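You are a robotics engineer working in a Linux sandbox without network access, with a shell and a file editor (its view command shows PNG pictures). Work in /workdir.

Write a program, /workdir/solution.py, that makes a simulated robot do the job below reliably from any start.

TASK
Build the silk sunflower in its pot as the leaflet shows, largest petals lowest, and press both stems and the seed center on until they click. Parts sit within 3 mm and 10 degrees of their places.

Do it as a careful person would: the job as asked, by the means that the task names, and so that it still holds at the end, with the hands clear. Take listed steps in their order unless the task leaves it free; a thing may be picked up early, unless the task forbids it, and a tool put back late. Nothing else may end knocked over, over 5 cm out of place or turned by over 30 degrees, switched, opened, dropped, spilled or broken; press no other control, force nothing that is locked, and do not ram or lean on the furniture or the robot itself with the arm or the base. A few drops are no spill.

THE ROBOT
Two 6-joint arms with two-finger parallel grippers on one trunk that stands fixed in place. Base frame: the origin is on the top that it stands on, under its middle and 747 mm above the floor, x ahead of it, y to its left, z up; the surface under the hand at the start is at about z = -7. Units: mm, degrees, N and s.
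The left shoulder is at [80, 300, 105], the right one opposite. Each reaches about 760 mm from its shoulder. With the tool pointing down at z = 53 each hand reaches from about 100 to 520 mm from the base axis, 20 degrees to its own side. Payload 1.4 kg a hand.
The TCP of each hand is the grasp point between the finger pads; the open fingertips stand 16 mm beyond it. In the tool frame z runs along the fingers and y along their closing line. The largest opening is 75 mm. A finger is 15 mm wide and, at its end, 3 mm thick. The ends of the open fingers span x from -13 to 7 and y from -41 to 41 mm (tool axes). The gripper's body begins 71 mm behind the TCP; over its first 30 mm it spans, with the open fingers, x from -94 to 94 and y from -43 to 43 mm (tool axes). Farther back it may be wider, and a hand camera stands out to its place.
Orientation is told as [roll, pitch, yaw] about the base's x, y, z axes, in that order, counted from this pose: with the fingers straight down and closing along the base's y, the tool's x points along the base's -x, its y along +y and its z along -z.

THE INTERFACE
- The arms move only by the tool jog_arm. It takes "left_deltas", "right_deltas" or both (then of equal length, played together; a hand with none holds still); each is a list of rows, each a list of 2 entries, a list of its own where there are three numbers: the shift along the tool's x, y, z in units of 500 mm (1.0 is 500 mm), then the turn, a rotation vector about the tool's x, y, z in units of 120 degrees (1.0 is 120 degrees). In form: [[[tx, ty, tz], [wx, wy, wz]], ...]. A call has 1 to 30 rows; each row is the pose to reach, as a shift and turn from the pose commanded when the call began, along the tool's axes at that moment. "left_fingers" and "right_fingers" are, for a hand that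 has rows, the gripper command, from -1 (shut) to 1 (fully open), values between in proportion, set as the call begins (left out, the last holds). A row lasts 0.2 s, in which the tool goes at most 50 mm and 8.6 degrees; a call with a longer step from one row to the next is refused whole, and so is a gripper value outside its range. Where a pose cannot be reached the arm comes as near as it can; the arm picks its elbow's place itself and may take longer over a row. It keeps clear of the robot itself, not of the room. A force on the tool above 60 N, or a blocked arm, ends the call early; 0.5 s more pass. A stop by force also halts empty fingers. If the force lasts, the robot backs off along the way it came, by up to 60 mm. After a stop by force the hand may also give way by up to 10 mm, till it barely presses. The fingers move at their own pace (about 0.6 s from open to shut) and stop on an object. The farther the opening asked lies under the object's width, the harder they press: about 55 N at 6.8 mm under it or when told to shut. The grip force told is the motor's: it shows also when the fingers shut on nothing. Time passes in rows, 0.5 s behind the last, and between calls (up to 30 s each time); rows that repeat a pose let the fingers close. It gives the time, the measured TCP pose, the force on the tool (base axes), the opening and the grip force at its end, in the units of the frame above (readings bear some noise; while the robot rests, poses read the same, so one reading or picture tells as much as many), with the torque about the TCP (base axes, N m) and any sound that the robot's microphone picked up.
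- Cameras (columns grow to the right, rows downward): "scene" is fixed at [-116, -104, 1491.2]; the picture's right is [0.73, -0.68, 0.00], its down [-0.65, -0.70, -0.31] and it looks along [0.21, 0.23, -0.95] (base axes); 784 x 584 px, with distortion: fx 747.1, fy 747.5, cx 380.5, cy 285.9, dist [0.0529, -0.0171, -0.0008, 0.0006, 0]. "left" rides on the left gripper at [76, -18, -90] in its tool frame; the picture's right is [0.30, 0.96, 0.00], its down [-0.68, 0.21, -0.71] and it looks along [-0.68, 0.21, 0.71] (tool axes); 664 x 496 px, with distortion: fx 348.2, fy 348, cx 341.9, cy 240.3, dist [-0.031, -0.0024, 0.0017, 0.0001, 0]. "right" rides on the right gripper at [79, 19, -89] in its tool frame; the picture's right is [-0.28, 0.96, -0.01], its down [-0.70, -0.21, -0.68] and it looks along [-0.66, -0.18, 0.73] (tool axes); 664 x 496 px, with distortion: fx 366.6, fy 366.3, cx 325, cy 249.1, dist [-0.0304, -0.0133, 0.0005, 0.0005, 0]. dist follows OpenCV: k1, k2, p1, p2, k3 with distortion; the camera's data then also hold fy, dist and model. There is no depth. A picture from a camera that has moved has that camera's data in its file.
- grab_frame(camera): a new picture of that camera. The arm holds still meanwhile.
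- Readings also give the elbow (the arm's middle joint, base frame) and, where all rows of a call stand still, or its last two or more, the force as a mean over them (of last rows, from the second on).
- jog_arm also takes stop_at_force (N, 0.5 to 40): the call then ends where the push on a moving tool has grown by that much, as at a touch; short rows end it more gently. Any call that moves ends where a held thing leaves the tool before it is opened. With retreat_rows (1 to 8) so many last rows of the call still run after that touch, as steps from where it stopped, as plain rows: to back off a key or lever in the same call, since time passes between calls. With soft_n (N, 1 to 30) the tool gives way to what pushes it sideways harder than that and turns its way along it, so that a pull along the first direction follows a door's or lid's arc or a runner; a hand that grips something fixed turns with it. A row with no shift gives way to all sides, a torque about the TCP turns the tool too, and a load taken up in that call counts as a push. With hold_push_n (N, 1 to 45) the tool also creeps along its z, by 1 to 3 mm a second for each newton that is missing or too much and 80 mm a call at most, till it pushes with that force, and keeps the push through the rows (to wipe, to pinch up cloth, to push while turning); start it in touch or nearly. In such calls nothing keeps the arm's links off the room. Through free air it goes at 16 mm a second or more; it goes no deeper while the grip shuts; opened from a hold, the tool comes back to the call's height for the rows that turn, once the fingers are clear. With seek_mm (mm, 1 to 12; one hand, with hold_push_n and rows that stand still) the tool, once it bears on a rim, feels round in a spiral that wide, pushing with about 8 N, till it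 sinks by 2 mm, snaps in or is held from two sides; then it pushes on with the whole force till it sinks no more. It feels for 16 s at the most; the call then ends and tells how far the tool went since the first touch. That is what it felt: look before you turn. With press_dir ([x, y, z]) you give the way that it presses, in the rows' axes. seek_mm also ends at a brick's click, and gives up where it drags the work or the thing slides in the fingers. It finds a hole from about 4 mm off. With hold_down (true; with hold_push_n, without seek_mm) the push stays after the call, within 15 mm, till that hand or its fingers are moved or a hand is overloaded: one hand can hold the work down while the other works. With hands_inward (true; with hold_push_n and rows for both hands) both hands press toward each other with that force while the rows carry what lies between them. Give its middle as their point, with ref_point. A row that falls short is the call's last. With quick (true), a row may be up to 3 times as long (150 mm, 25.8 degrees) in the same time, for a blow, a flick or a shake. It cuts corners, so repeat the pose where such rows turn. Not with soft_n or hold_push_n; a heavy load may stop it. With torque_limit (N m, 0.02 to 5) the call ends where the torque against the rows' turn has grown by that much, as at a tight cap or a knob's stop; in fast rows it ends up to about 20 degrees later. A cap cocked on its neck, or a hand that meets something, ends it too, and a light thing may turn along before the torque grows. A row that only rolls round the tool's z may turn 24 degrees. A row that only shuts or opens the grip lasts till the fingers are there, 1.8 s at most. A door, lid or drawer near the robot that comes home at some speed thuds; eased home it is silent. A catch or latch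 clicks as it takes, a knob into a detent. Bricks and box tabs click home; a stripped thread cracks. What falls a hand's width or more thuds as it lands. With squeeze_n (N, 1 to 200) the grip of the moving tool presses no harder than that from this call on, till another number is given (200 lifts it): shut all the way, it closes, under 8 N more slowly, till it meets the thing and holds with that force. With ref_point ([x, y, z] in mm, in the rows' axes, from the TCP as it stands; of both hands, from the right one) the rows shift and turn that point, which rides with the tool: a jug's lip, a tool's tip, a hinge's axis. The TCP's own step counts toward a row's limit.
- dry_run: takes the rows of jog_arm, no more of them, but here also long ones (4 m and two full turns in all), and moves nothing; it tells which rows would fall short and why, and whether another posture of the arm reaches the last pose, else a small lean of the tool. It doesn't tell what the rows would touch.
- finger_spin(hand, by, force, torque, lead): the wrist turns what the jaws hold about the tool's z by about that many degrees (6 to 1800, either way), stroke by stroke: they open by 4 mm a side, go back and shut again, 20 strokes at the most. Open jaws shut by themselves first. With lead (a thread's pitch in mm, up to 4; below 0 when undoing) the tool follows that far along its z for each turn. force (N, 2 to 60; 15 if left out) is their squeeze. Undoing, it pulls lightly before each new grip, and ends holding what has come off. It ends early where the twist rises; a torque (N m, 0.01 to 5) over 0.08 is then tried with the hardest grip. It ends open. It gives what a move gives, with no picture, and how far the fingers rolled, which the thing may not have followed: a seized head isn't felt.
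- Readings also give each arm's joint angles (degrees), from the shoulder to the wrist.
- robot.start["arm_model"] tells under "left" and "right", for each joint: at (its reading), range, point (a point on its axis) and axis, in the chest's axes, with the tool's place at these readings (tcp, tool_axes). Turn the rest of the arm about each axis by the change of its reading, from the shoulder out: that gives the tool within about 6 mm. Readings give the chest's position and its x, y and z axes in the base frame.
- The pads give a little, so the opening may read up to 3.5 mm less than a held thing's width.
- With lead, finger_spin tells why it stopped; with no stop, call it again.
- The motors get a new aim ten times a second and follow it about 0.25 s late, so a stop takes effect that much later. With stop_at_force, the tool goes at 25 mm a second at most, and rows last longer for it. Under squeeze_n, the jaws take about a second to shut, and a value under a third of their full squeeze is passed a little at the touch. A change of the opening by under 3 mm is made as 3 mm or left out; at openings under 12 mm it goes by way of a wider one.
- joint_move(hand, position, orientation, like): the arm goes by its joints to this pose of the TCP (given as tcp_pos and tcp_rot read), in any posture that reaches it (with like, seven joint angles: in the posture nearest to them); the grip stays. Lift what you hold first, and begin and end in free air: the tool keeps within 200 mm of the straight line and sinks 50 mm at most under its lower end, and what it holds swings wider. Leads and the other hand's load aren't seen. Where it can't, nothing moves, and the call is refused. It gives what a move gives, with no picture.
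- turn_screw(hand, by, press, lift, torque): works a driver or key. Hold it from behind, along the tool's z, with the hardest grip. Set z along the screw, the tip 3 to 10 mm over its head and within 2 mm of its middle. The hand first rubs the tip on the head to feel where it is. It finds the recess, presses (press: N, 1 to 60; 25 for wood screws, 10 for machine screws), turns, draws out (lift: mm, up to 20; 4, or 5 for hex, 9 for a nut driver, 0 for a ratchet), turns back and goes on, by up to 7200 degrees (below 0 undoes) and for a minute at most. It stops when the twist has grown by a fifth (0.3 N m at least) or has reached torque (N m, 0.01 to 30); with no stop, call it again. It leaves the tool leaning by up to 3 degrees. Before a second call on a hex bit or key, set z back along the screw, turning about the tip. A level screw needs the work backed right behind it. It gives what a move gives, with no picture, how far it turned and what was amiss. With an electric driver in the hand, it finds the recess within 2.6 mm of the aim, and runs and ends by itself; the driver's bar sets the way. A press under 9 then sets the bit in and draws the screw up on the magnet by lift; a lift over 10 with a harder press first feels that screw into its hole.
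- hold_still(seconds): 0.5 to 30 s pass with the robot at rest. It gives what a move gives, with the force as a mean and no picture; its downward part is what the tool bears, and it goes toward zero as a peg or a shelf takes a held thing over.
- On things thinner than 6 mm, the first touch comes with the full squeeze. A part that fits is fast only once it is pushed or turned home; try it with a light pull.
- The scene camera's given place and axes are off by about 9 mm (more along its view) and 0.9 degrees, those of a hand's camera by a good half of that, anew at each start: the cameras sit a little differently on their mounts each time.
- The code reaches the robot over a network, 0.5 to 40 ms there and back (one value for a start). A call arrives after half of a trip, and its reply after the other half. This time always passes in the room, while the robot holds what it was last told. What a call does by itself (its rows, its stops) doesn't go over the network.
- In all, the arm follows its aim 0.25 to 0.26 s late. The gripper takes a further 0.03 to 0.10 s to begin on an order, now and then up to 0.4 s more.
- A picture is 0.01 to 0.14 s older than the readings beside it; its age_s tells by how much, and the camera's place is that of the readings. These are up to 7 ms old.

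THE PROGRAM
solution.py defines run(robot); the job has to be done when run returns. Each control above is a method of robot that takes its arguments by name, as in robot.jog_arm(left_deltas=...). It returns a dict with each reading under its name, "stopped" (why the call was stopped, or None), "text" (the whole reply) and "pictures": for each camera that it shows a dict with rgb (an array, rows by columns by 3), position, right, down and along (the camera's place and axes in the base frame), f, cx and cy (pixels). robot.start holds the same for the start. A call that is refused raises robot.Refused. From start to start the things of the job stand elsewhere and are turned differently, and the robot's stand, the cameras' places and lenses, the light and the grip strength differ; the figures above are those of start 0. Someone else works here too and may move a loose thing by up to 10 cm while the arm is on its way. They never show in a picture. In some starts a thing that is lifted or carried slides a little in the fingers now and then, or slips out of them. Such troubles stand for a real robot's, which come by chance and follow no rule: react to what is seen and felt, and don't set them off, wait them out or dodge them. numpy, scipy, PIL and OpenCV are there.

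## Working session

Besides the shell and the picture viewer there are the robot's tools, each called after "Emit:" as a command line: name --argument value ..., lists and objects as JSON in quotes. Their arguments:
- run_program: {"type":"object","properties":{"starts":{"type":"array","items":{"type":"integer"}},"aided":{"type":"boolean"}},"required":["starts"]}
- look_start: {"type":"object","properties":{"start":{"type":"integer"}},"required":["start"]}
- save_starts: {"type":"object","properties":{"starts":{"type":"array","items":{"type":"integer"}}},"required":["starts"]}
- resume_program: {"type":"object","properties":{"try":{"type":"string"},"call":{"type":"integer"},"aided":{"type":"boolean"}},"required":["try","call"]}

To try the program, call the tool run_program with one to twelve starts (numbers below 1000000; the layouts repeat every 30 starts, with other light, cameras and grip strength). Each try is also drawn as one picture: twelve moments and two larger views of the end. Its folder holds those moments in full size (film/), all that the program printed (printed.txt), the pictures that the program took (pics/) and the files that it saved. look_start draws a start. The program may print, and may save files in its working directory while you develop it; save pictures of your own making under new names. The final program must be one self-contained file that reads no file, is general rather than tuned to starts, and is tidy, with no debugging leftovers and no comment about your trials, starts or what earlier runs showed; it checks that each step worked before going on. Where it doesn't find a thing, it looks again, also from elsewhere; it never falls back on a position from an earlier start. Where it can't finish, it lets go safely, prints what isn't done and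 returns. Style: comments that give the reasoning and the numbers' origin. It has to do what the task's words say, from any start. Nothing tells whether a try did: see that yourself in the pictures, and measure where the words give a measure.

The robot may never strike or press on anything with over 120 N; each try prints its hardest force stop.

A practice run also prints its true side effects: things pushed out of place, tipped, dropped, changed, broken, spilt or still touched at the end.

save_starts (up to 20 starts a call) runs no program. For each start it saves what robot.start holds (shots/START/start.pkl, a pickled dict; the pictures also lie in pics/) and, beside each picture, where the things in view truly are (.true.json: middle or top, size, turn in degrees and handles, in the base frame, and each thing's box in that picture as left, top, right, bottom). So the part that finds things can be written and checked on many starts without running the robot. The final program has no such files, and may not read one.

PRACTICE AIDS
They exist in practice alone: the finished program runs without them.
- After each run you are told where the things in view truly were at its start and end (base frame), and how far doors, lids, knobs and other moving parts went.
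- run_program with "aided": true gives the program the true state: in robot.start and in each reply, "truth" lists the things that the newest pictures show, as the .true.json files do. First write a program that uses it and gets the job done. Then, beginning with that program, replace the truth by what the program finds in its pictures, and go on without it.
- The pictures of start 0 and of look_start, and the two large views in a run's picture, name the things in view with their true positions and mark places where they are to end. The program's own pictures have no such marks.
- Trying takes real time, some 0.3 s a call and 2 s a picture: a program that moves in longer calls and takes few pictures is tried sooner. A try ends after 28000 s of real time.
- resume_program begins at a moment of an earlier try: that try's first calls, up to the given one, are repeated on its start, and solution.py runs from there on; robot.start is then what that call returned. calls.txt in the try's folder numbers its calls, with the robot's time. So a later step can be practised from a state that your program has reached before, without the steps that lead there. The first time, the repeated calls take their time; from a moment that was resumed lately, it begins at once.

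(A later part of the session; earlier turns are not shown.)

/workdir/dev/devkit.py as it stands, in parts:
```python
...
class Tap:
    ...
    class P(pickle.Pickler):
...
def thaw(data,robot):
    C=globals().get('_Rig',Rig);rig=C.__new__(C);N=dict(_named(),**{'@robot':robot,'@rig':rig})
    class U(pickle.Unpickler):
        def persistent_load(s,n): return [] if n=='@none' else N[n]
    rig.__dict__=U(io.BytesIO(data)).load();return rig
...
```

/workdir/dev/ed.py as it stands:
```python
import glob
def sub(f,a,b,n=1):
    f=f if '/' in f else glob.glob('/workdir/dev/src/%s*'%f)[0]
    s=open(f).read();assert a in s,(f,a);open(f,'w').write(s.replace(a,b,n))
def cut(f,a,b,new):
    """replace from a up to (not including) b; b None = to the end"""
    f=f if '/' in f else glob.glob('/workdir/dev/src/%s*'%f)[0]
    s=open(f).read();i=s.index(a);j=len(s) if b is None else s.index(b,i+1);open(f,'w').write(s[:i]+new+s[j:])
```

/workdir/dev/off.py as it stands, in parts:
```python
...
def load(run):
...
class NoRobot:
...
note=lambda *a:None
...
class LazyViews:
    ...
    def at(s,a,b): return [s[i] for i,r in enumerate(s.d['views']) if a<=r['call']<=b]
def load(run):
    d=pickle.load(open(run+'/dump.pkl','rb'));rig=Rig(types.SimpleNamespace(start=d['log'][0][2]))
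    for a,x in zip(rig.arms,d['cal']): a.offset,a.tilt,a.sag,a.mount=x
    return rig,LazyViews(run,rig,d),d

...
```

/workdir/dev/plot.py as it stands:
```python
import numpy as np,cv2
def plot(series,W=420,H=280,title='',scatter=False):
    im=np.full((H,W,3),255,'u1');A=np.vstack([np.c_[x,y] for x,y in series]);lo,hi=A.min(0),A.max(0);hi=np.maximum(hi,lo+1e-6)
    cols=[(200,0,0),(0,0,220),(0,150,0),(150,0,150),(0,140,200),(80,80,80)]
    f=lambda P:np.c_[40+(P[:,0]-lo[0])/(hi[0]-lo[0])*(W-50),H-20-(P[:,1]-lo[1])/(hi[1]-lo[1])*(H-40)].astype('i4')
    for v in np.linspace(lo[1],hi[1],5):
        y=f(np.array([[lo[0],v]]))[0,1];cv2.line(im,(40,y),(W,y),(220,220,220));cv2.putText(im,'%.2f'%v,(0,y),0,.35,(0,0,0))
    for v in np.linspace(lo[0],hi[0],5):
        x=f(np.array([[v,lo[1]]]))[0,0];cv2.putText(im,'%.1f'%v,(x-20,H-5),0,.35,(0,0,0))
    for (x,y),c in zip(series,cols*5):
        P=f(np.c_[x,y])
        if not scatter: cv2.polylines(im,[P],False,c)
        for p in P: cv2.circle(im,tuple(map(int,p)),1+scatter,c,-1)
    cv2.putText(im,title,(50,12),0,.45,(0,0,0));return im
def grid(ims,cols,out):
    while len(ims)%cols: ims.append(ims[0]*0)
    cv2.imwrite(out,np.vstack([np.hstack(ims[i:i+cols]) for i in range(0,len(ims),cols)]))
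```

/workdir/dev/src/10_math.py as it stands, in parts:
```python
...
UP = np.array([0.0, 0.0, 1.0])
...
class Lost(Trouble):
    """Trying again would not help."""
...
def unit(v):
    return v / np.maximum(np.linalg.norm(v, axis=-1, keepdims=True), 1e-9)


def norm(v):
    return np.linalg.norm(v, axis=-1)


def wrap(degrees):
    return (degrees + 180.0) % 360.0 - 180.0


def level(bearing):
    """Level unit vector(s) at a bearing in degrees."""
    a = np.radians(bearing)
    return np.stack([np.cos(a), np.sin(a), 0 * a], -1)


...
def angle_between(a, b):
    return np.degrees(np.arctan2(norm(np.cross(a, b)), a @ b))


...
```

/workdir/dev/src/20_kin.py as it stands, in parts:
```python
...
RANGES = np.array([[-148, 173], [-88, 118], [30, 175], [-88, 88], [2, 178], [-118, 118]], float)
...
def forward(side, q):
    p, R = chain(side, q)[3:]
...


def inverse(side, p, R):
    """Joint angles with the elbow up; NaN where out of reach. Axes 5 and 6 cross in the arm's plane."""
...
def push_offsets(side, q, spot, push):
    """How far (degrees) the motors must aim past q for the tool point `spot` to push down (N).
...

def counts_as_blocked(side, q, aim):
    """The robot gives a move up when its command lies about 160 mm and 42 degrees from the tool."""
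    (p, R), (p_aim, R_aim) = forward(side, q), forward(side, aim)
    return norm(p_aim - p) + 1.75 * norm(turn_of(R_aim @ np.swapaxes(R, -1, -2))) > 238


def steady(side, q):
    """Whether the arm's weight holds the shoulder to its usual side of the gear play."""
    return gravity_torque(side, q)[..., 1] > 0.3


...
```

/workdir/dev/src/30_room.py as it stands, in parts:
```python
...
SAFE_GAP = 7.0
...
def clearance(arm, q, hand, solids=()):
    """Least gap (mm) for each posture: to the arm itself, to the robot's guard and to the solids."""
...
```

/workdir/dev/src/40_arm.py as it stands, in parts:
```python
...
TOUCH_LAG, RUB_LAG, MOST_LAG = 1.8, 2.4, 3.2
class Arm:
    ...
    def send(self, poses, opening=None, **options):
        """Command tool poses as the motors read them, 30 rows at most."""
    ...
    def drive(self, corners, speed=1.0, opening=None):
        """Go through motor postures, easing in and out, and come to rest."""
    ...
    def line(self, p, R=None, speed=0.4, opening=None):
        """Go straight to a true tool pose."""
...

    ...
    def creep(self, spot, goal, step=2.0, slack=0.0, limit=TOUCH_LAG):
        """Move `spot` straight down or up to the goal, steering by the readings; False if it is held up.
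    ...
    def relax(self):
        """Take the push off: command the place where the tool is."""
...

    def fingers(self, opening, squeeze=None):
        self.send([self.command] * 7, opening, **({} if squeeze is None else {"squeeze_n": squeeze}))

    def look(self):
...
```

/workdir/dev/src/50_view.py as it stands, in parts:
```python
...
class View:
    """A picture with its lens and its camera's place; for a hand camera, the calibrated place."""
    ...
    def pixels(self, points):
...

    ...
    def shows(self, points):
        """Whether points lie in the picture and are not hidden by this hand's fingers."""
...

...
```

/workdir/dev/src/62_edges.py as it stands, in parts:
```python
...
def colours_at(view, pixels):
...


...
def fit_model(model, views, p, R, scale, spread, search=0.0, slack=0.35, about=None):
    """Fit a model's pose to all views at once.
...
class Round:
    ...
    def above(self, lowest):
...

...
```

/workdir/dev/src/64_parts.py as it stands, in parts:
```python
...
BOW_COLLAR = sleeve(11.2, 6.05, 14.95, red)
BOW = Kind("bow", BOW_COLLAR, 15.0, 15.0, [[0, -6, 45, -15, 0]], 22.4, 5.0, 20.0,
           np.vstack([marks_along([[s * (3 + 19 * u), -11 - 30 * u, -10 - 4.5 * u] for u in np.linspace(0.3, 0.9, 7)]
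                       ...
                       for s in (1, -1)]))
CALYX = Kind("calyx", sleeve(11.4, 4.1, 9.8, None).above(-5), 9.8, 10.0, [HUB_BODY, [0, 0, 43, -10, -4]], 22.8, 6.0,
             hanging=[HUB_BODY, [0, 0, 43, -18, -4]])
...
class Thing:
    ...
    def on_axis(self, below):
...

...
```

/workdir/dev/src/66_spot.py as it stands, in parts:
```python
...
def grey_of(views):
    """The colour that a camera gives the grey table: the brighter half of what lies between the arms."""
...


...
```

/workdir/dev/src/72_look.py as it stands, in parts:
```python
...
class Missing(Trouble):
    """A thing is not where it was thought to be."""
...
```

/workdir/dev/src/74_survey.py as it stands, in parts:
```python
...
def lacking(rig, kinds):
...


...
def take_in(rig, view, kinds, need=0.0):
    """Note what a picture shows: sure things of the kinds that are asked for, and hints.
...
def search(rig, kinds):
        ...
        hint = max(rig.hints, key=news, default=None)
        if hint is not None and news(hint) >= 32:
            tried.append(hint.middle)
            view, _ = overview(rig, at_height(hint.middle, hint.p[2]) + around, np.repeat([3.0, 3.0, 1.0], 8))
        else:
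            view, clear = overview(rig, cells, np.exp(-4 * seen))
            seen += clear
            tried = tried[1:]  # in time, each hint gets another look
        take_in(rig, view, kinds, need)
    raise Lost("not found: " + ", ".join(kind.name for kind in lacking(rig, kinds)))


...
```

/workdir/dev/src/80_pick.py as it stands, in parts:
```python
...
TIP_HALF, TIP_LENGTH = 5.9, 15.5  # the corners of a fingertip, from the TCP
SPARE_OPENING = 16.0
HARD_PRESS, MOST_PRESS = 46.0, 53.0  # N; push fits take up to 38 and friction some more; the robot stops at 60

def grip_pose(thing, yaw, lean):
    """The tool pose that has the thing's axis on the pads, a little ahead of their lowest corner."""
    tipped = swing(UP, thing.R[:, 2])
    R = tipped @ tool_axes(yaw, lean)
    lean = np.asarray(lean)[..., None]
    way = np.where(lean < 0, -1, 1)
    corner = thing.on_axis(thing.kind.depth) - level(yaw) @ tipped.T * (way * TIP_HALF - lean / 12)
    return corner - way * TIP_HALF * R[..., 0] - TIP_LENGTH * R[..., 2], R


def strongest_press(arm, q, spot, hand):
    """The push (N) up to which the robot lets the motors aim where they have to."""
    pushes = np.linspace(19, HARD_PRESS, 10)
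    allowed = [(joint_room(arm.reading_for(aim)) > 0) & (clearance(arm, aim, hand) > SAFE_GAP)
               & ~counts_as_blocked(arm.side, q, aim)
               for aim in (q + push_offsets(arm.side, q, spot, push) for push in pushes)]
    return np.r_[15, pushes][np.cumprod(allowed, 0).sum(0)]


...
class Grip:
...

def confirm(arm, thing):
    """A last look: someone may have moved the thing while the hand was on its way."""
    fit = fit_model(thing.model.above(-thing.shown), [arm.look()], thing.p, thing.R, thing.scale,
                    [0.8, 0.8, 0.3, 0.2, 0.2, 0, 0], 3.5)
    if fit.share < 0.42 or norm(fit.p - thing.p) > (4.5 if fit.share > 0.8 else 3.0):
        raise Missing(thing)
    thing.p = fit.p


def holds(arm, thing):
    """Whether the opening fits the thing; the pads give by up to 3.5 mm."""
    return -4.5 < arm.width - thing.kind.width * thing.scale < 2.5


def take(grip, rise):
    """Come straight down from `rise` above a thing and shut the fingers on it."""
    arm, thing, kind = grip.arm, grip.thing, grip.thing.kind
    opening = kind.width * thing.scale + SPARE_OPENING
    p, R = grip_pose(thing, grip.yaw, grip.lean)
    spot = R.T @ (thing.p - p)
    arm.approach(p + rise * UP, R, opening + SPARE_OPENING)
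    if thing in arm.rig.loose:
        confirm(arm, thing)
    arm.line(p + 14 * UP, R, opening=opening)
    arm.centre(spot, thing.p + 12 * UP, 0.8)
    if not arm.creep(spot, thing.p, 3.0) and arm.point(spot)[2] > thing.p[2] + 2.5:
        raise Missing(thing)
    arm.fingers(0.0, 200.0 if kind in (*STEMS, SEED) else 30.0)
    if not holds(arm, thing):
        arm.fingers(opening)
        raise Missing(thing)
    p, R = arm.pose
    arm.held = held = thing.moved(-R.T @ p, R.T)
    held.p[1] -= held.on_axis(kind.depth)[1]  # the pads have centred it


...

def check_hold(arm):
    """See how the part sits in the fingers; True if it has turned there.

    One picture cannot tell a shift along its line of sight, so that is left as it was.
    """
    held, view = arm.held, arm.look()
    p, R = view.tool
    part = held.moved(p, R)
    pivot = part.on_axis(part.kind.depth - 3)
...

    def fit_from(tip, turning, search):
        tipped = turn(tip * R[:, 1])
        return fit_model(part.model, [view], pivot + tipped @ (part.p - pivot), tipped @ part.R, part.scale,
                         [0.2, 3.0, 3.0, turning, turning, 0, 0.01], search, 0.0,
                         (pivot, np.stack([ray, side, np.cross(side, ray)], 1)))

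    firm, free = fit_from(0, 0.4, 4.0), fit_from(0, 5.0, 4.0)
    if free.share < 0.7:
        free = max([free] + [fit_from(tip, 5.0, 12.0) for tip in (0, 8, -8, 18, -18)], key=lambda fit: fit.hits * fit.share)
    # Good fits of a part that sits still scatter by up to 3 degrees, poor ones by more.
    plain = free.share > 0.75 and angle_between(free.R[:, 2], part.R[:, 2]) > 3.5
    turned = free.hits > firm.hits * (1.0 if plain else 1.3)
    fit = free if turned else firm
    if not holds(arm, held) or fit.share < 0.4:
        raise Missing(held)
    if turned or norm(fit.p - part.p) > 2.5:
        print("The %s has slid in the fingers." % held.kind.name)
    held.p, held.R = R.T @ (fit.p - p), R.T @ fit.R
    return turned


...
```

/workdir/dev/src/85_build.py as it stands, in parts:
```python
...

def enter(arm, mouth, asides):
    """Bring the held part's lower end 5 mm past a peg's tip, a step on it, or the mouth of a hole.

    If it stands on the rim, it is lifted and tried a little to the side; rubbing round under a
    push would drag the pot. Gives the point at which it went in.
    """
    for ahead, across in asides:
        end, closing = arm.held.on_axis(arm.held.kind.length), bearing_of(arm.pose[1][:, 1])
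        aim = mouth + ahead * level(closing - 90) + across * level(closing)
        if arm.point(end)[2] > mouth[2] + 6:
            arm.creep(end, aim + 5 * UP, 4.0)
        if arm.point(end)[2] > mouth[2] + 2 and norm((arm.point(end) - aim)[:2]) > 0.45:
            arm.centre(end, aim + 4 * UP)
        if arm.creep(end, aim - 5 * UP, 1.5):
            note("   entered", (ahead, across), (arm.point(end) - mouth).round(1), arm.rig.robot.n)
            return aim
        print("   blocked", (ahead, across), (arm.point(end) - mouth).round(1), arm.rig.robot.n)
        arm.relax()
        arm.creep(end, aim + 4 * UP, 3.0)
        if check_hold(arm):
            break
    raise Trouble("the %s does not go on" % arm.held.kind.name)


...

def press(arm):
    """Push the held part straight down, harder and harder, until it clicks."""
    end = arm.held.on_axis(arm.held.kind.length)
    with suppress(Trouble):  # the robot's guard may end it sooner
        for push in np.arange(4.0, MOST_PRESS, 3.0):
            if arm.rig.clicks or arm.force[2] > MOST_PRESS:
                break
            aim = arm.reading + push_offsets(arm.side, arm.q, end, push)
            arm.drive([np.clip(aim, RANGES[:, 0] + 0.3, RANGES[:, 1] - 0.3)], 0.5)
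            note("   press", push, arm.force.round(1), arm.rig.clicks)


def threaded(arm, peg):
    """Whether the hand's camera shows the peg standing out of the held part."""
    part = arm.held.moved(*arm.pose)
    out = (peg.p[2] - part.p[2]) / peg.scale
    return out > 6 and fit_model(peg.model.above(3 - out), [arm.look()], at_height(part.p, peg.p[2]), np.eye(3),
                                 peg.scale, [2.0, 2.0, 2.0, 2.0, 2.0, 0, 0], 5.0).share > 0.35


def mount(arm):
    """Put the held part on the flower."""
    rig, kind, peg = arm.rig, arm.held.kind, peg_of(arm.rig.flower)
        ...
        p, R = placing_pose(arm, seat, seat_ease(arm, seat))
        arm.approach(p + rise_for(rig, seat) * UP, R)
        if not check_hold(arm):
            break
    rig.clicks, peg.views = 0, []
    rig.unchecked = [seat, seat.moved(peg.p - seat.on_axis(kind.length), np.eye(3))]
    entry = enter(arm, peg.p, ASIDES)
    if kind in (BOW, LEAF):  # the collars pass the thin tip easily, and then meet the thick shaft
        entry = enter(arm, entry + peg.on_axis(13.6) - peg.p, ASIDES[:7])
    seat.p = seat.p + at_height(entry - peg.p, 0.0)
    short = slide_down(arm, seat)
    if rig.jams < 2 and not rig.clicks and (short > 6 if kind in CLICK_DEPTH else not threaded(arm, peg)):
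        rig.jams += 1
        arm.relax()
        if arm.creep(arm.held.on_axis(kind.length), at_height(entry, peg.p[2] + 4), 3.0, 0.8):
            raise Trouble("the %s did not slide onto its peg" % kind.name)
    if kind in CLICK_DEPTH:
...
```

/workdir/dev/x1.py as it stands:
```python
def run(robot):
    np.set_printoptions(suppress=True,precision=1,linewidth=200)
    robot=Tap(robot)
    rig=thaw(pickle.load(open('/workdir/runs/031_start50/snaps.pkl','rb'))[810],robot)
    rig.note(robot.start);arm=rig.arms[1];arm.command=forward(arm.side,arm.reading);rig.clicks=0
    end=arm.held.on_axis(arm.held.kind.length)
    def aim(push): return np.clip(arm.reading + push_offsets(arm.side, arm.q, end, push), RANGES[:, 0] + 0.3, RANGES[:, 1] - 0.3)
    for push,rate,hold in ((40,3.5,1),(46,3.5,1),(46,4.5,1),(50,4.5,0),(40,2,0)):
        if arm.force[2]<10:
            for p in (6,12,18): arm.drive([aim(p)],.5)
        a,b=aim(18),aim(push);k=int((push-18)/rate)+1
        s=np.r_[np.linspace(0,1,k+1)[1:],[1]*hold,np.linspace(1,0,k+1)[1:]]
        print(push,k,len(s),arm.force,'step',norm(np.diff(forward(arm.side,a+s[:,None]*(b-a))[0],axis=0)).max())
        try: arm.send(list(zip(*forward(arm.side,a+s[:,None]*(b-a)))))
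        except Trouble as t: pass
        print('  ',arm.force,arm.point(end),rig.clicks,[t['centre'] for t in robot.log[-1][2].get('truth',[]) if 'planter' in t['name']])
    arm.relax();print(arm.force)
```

```bash
cd /workdir && cat > /tmp/e.py <<'E'
from ed import *
cut('20','def counts_as_blocked','def steady','')
sub('80','''(clearance(arm, aim, hand) > SAFE_GAP)
               & ~counts_as_blocked(arm.side, q, aim)
''','''(clearance(arm, aim, hand) > SAFE_GAP)
''')
cut('85','def press(arm)','def threaded','''def press(arm):
    """Push the held part straight down, harder and harder, until it clicks.

    The soft joints need the command so far beyond the part that the robot takes a lasting hard
    push for a blocked arm. So the hard pushes are brief.
    """
    end = arm.held.on_axis(arm.held.kind.length)

    def aim(push):
        return np.clip(arm.reading + push_offsets(arm.side, arm.q, end, push), RANGES[:, 0] + 0.3, RANGES[:, 1] - 0.3)

    for push in np.r_[4.0:LASTING_PRESS + 1:3, LASTING_PRESS + 5:MOST_PRESS + 1:5]:
        with suppress(Trouble):  # the robot's guard may end a push sooner
            if not arm.rig.clicks:
                arm.drive([aim(min(push, LASTING_PRESS))], 0.5)
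            if not arm.rig.clicks and push > LASTING_PRESS:
                rising = np.linspace(LASTING_PRESS, push, int((push - LASTING_PRESS) / 3.5) + 2)
                arm.send([forward(arm.side, aim(each)) for each in np.r_[rising[1:], push, rising[::-1]]])
        if not arm.rig.clicks: note("   press", push, arm.force.round(1))


''')
sub('80','HARD_PRESS, MOST_PRESS = 46.0, 53.0  # N; push fits take up to 38 and friction some more; the robot stops at 60',
 '# Newtons. Push fits take up to 38 and friction some more; the robot stops at 60.\nLASTING_PRESS, HARD_PRESS, MOST_PRESS = 19.0, 46.0, 54.0')
sub('40','''        self.send([self.command] * 7, opening, **({} if squeeze is None else {"squeeze_n": squeeze}))
''','''        """Give the fingers time to get there, even if the robot ends a call early."""
        for _ in range(3):
            with suppress(Trouble):
                self.send([self.command] * 7, opening, **({} if squeeze is None else {"squeeze_n": squeeze}))
                return
''')
cut('80','def confirm','def holds','''def confirm(arm, thing):
    """A last look: someone may have moved the thing while the hand was on its way.

    Also, the robot's stand can give under a far stretched arm, so that the earlier views put the
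    thing too near or too far. Its size in this picture tells that to about a millimetre.
    """
    model, views = thing.model.above(-thing.shown), [arm.look()]
    fit = fit_model(model, views, thing.p, thing.R, thing.scale, [0.8, 0.8, 0.3, 0.2, 0.2, 0, 0], 3.5)
    free = fit_model(model, views, thing.p, thing.R, thing.scale, [8.0, 8.0, 8.0, 0.2, 0.2, 0, 0], 10.0)
    if free.share > max(0.8, fit.share + 0.03) and 3.0 < norm(free.p - thing.p) < 15.0:
        fit = free
    elif fit.share < 0.42 or norm(fit.p - thing.p) > (4.5 if fit.share > 0.8 else 3.0):
        raise Missing(thing)
    thing.p = fit.p


''')
sub('80','    arm.line(p + 14 * UP, R, opening=opening)','    arm.line(thing.p - R @ spot + 14 * UP, R, opening=opening)')
sub('80','(way * TIP_HALF - lean / 12)','way * (0.4 + 5.5 * (1 - np.abs(lean) / 55) ** 2)')
sub('64','22.4, 5.0, 20.0,','22.4, 6.0, 20.0,')
sub('64','[0, 0, 43, -10, -4]], 22.8, 6.0,','[0, 0, 43, -10, -4]], 22.8, 7.0,')
sub('80','def check_hold(arm):','def check_hold(arm, bumped=False):')
cut('80','    if free.share < 0.7:\n','    fit = free if turned','''    if free.share < 0.7 and (firm.share < 0.5 or norm(firm.p - part.p) > 1.2):
        free = max([free] + [fit_from(tip, 5.0, 12.0) for tip in (0, 8, -8, 18, -18)], key=lambda fit: fit.hits * fit.share)
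    # A part that sits still often fits a little better when turned, so that alone proves nothing.
    likely = bumped and free.share > 0.75 and angle_between(free.R[:, 2], part.R[:, 2]) > 3.0
    turned = free.hits > firm.hits * (1.1 if likely else 1.44)
''')
sub('85','def enter(arm, mouth, asides):','def enter(arm, mouth, asides, limit=TOUCH_LAG):')
sub('85','''        if arm.creep(end, aim - 5 * UP, 1.5):''','''        hovering = inverse(arm.side, *arm.command)
        if arm.creep(end, aim - 5 * UP, 1.5, limit=limit):''')
sub('85','''        arm.relax()
        arm.creep(end, aim + 4 * UP, 3.0)
        if check_hold(arm):''','''        arm.drive([hovering], 0.3)
        arm.creep(end, aim + 4 * UP, 3.0)
        if check_hold(arm, bumped=True):''')
sub('85','ASIDES[:7])','ASIDES[:7], RUB_LAG)')
sub('74','''        take_in(rig, view, kinds, need)
    raise Lost(''','''        take_in(rig, view, kinds, need)
    if lacking(rig, kinds):
        raise Lost(''')
E
PYTHONPATH=dev python3 /tmp/e.py; ls dev; cat > /tmp/a.py <<'E'
exec(open('/workdir/dev/off.py').read())
# colours on the seed and the bow in all saved pictures
rows=[]
for f in sorted(glob.glob('shots/*/start.pkl'),key=lambda s:int(s.split('/')[1])):
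    st=pickle.load(open(f,'rb'));v=View(st['pictures']['scene']);g=grey_of([v]);T=json.load(open(glob.glob(os.path.dirname(f)+'/pics/*scene*.true.json')[0]));T=T if isinstance(T,list) else T['things']
    hsv=cv2.cvtColor(v.smooth/np.float32(g),cv2.COLOR_RGB2HSV);s=f.split('/')[1]
    for key in ('seed','bow'):
        for t in T:
            if key in t['name']:
                l,tp,r,b=map(int,t['box']);P=hsv[tp:b+1,l:r+1].reshape(-1,3)
                if key=='seed': P=hsv[(tp+b)//2-6:(tp+b)//2+7,(l+r)//2-6:(l+r)//2+7].reshape(-1,3)
                else: P=P[P[:,1]>.45]
                if len(P): rows.append((key,s,*np.percentile(wrap(P[:,0]),[5,50,95]),*np.percentile(P[:,1],[5,50,95]),*np.percentile(P[:,2],[5,50,95])))
for key in ('seed','bow'):
    X=np.array([r[2:] for r in rows if r[0]==key]);print(key,len(X));print(np.percentile(X,[0,5,50,95,100],axis=0).round(2))
E
python3 /tmp/a.py
```

```text
ba0.py
ba1.py
build.sh
depths.py
devkit.py
dims.py
e1.py
e10.py
e2.py
e3.py
e4.py
e5.py
e6.py
e7.py
e8.py
e9.py
ed.py
facing_cases.py
facing_test.py
farviews.py
feas.py
fing.py
fit0.py
fit1.py
fit2.py
fit3.py
holds.py
inhand.py
kin0.py
lib0.py
mont.py
off.py
plot.py
src
stats.py
t.py
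t2.py
tile.py
tr.py
x1.pyTraceback (most recent call last):
  File "/tmp/a.py", line 10, in <module>
    l,tp,r,b=map(int,t['box']);P=hsv[tp:b+1,l:r+1].reshape(-1,3)
                     ~^^^^^^^
KeyError: 'box'
```

```bash
cd /workdir && head -c 600 shots/41/pics/*scene*.true.json | tr -d '\n ' 
```

```text
{"time_s":0.0,"things":[{"name":"weightedcreamplanter","centre":[298.0,-79.0,24.0],"size":[97.0,97.0,65.0],"yaw":-81.0,"tilt":0,"foot_top_z":[-8.0,56.0],"box":[374,299,415,340]},{"name":"redbowcollar","centre":[231.0,-526.0,-1.0],"size":[84.0,52.0,15.0],"yaw":-173.0,"tilt":0,"foot_top_z":[-8.0,6.0],"box":[458,416,504,440]},{"name":"silkleaf","centre":[220.0,-367.0,-1.0],"size":[100.0,53.0,15.0],"yaw":-132.0,"tilt":0,"foot_top_z":[-8.0,6.0],"box":[411,374,439,404]},{"name":"greencalyx","centre":[535.0,148.0,-5.0],"
```

```bash
cd /workdir && sed -i "s/if key in t\['name'\]:/if key in t['name'] and 'box' in t:/" /tmp/a.py && python3 /tmp/a.py; cat > /tmp/b.py <<'E'
exec(open('/workdir/dev/off.py').read())
# colours on the seed and the bow in the hands' high pictures
out=[]
for run in sorted(glob.glob('runs/029*')+glob.glob('runs/03[01]*')):
    rig,V,d=load(run);S=pickle.load(open(run+'/snaps.pkl','rb'));r=thaw(S[sorted(S)[min(1,len(S)-1)]],NoRobot());G={a.name:r.grey[a] for a in r.arms}
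    T=d['log'][0][2]['truth'];pot=[t for t in T if 'planter' in t['name']][0];e=(r.flower[0].p-pot['centre'])*[1,1,0] if r.flower else np.zeros(3)
    seed=np.array([t for t in T if 'seed' in t['name']][0]['centre'])+e;P=[]
    pts=seed+9*UP+np.array([rr*level(a) for rr in (4.,8,12) for a in range(0,360,30)])
    for v in V.at(1,130):
        if v.arm and v.shows(pts).all() and unit(v.place-seed)[2]>.6:
            P.append(cv2.cvtColor(np.float32(colours_at(v,v.pixels(pts))/G[v.arm.name]).reshape(1,-1,3),cv2.COLOR_RGB2HSV)[0])
    if P: P=np.vstack(P);print(run[6:],np.percentile(wrap(P[:,0]),[5,50,95]).round(),np.percentile(P[:,1],[5,50,95]),np.percentile(P[:,2],[5,50,95]))
E
python3 /tmp/b.py
```

```text
seed 60
[[-75.68   0.62  16.12   0.01   0.05   0.46   0.17   0.22   0.28]
 [ -8.     2.44  20.81   0.08   0.37   0.49   0.19   0.27   0.33]
 [  3.56  16.79  27.06   0.38   0.46   0.59   0.26   0.34   0.42]
 [ 14.56  27.12  34.53   0.49   0.6    0.79   0.35   0.46   0.59]
 [ 16.59  29.44  66.23   0.54   0.66   0.93   0.41   0.53   0.74]]
bow 58
[[-14.99 -13.87 -11.76   0.46   0.46   0.47   0.22   0.45   0.58]
 [-12.82 -10.44  -7.88   0.46   0.61   0.79   0.25   0.56   0.68]
 [ -4.28  -2.02   1.16   0.48   0.68   0.9    0.36   0.77   1.  ]
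 [  2.44   5.32   8.92   0.5    0.77   0.94   0.52   1.13   1.36]
 [  3.93   6.55  10.76   0.51   0.8    0.95   0.72   1.31   1.62]]
29_start12 [ 0.  6. 21.] [0.39 0.44 0.53] [0.41 0.47 0.56]
29_start13 [-9.  1. 22.] [0.34 0.39 0.5 ] [0.31 0.37 0.48]
29_start20 [11. 19. 31.] [0.41 0.53 0.65] [0.22 0.26 0.34]
29_start24 [-11.  25.  29.] [0.   0.55 0.63] [0.36 0.44 0.95]
29_start26 [-2.  7. 26.] [0.41 0.47 0.6 ] [0.27 0.35 0.46]
29_start27 [-5.  6. 25.] [0.35 0.38 0.49] [0.29 0.36 0.48]
29_start3 [ 1. 13. 30.] [0.37 0.47 0.62] [0.21 0.27 0.36]
29_start5 [ 5. 15. 29.] [0.35 0.44 0.54] [0.21 0.28 0.38]
30_start1 [ 6. 13. 27.] [0.38 0.42 0.53] [0.29 0.34 0.42]
30_start14 [-2.  5. 15.] [0.39 0.43 0.52] [0.18 0.24 0.3 ]
30_start15 [-2.  7. 25.] [0.36 0.4  0.53] [0.21 0.27 0.35]
30_start16 [ 7. 13. 29.] [0.39 0.48 0.59] [0.21 0.26 0.34]
30_start17 [ 5. 13. 27.] [0.36 0.41 0.53] [0.28 0.34 0.43]
30_start18 [ 9. 17. 32.] [0.4  0.48 0.63] [0.26 0.31 0.4 ]
30_start2 [-8.  1. 18.] [0.39 0.42 0.54] [0.32 0.39 0.51]
30_start20 [13. 19. 30.] [0.51 0.56 0.67] [0.2  0.25 0.32]
30_start21 [ 7. 14. 32.] [0.42 0.5  0.65] [0.26 0.31 0.41]
30_start24 [-110.   25.   29.] [0.01 0.55 0.64] [0.33 0.4  0.85]
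31_start14 [-3.  5. 16.] [0.39 0.43 0.52] [0.18 0.24 0.31]
31_start22 [-2. 19. 29.] [0.32 0.42 0.57] [0.3  0.38 0.49]
31_start23 [16. 20. 30.] [0.51 0.57 0.66] [0.25 0.3  0.38]
31_start24 [-9. 25. 29.] [0.01 0.53 0.64] [0.36 0.42 0.85]
31_start29 [-2.  8. 26.] [0.35 0.38 0.5 ] [0.25 0.31 0.39]
31_start33 [-2.  8. 26.] [0.37 0.44 0.58] [0.29 0.36 0.53]
31_start36 [-5.  4. 22.] [0.34 0.39 0.54] [0.23 0.32 0.41]
31_start39 [ 5. 12. 28.] [0.39 0.44 0.61] [0.18 0.24 0.31]
31_start40 [11. 20. 35.] [0.36 0.43 0.55] [0.21 0.26 0.35]
31_start41 [-148.   12.   21.] [0.07 0.45 0.54] [0.44 0.66 1.41]
31_start50 [-10.   0.  20.] [0.32 0.38 0.49] [0.17 0.22 0.29]
31_start56 [-5.  4. 24.] [0.33 0.37 0.52] [0.26 0.32 0.39]
```

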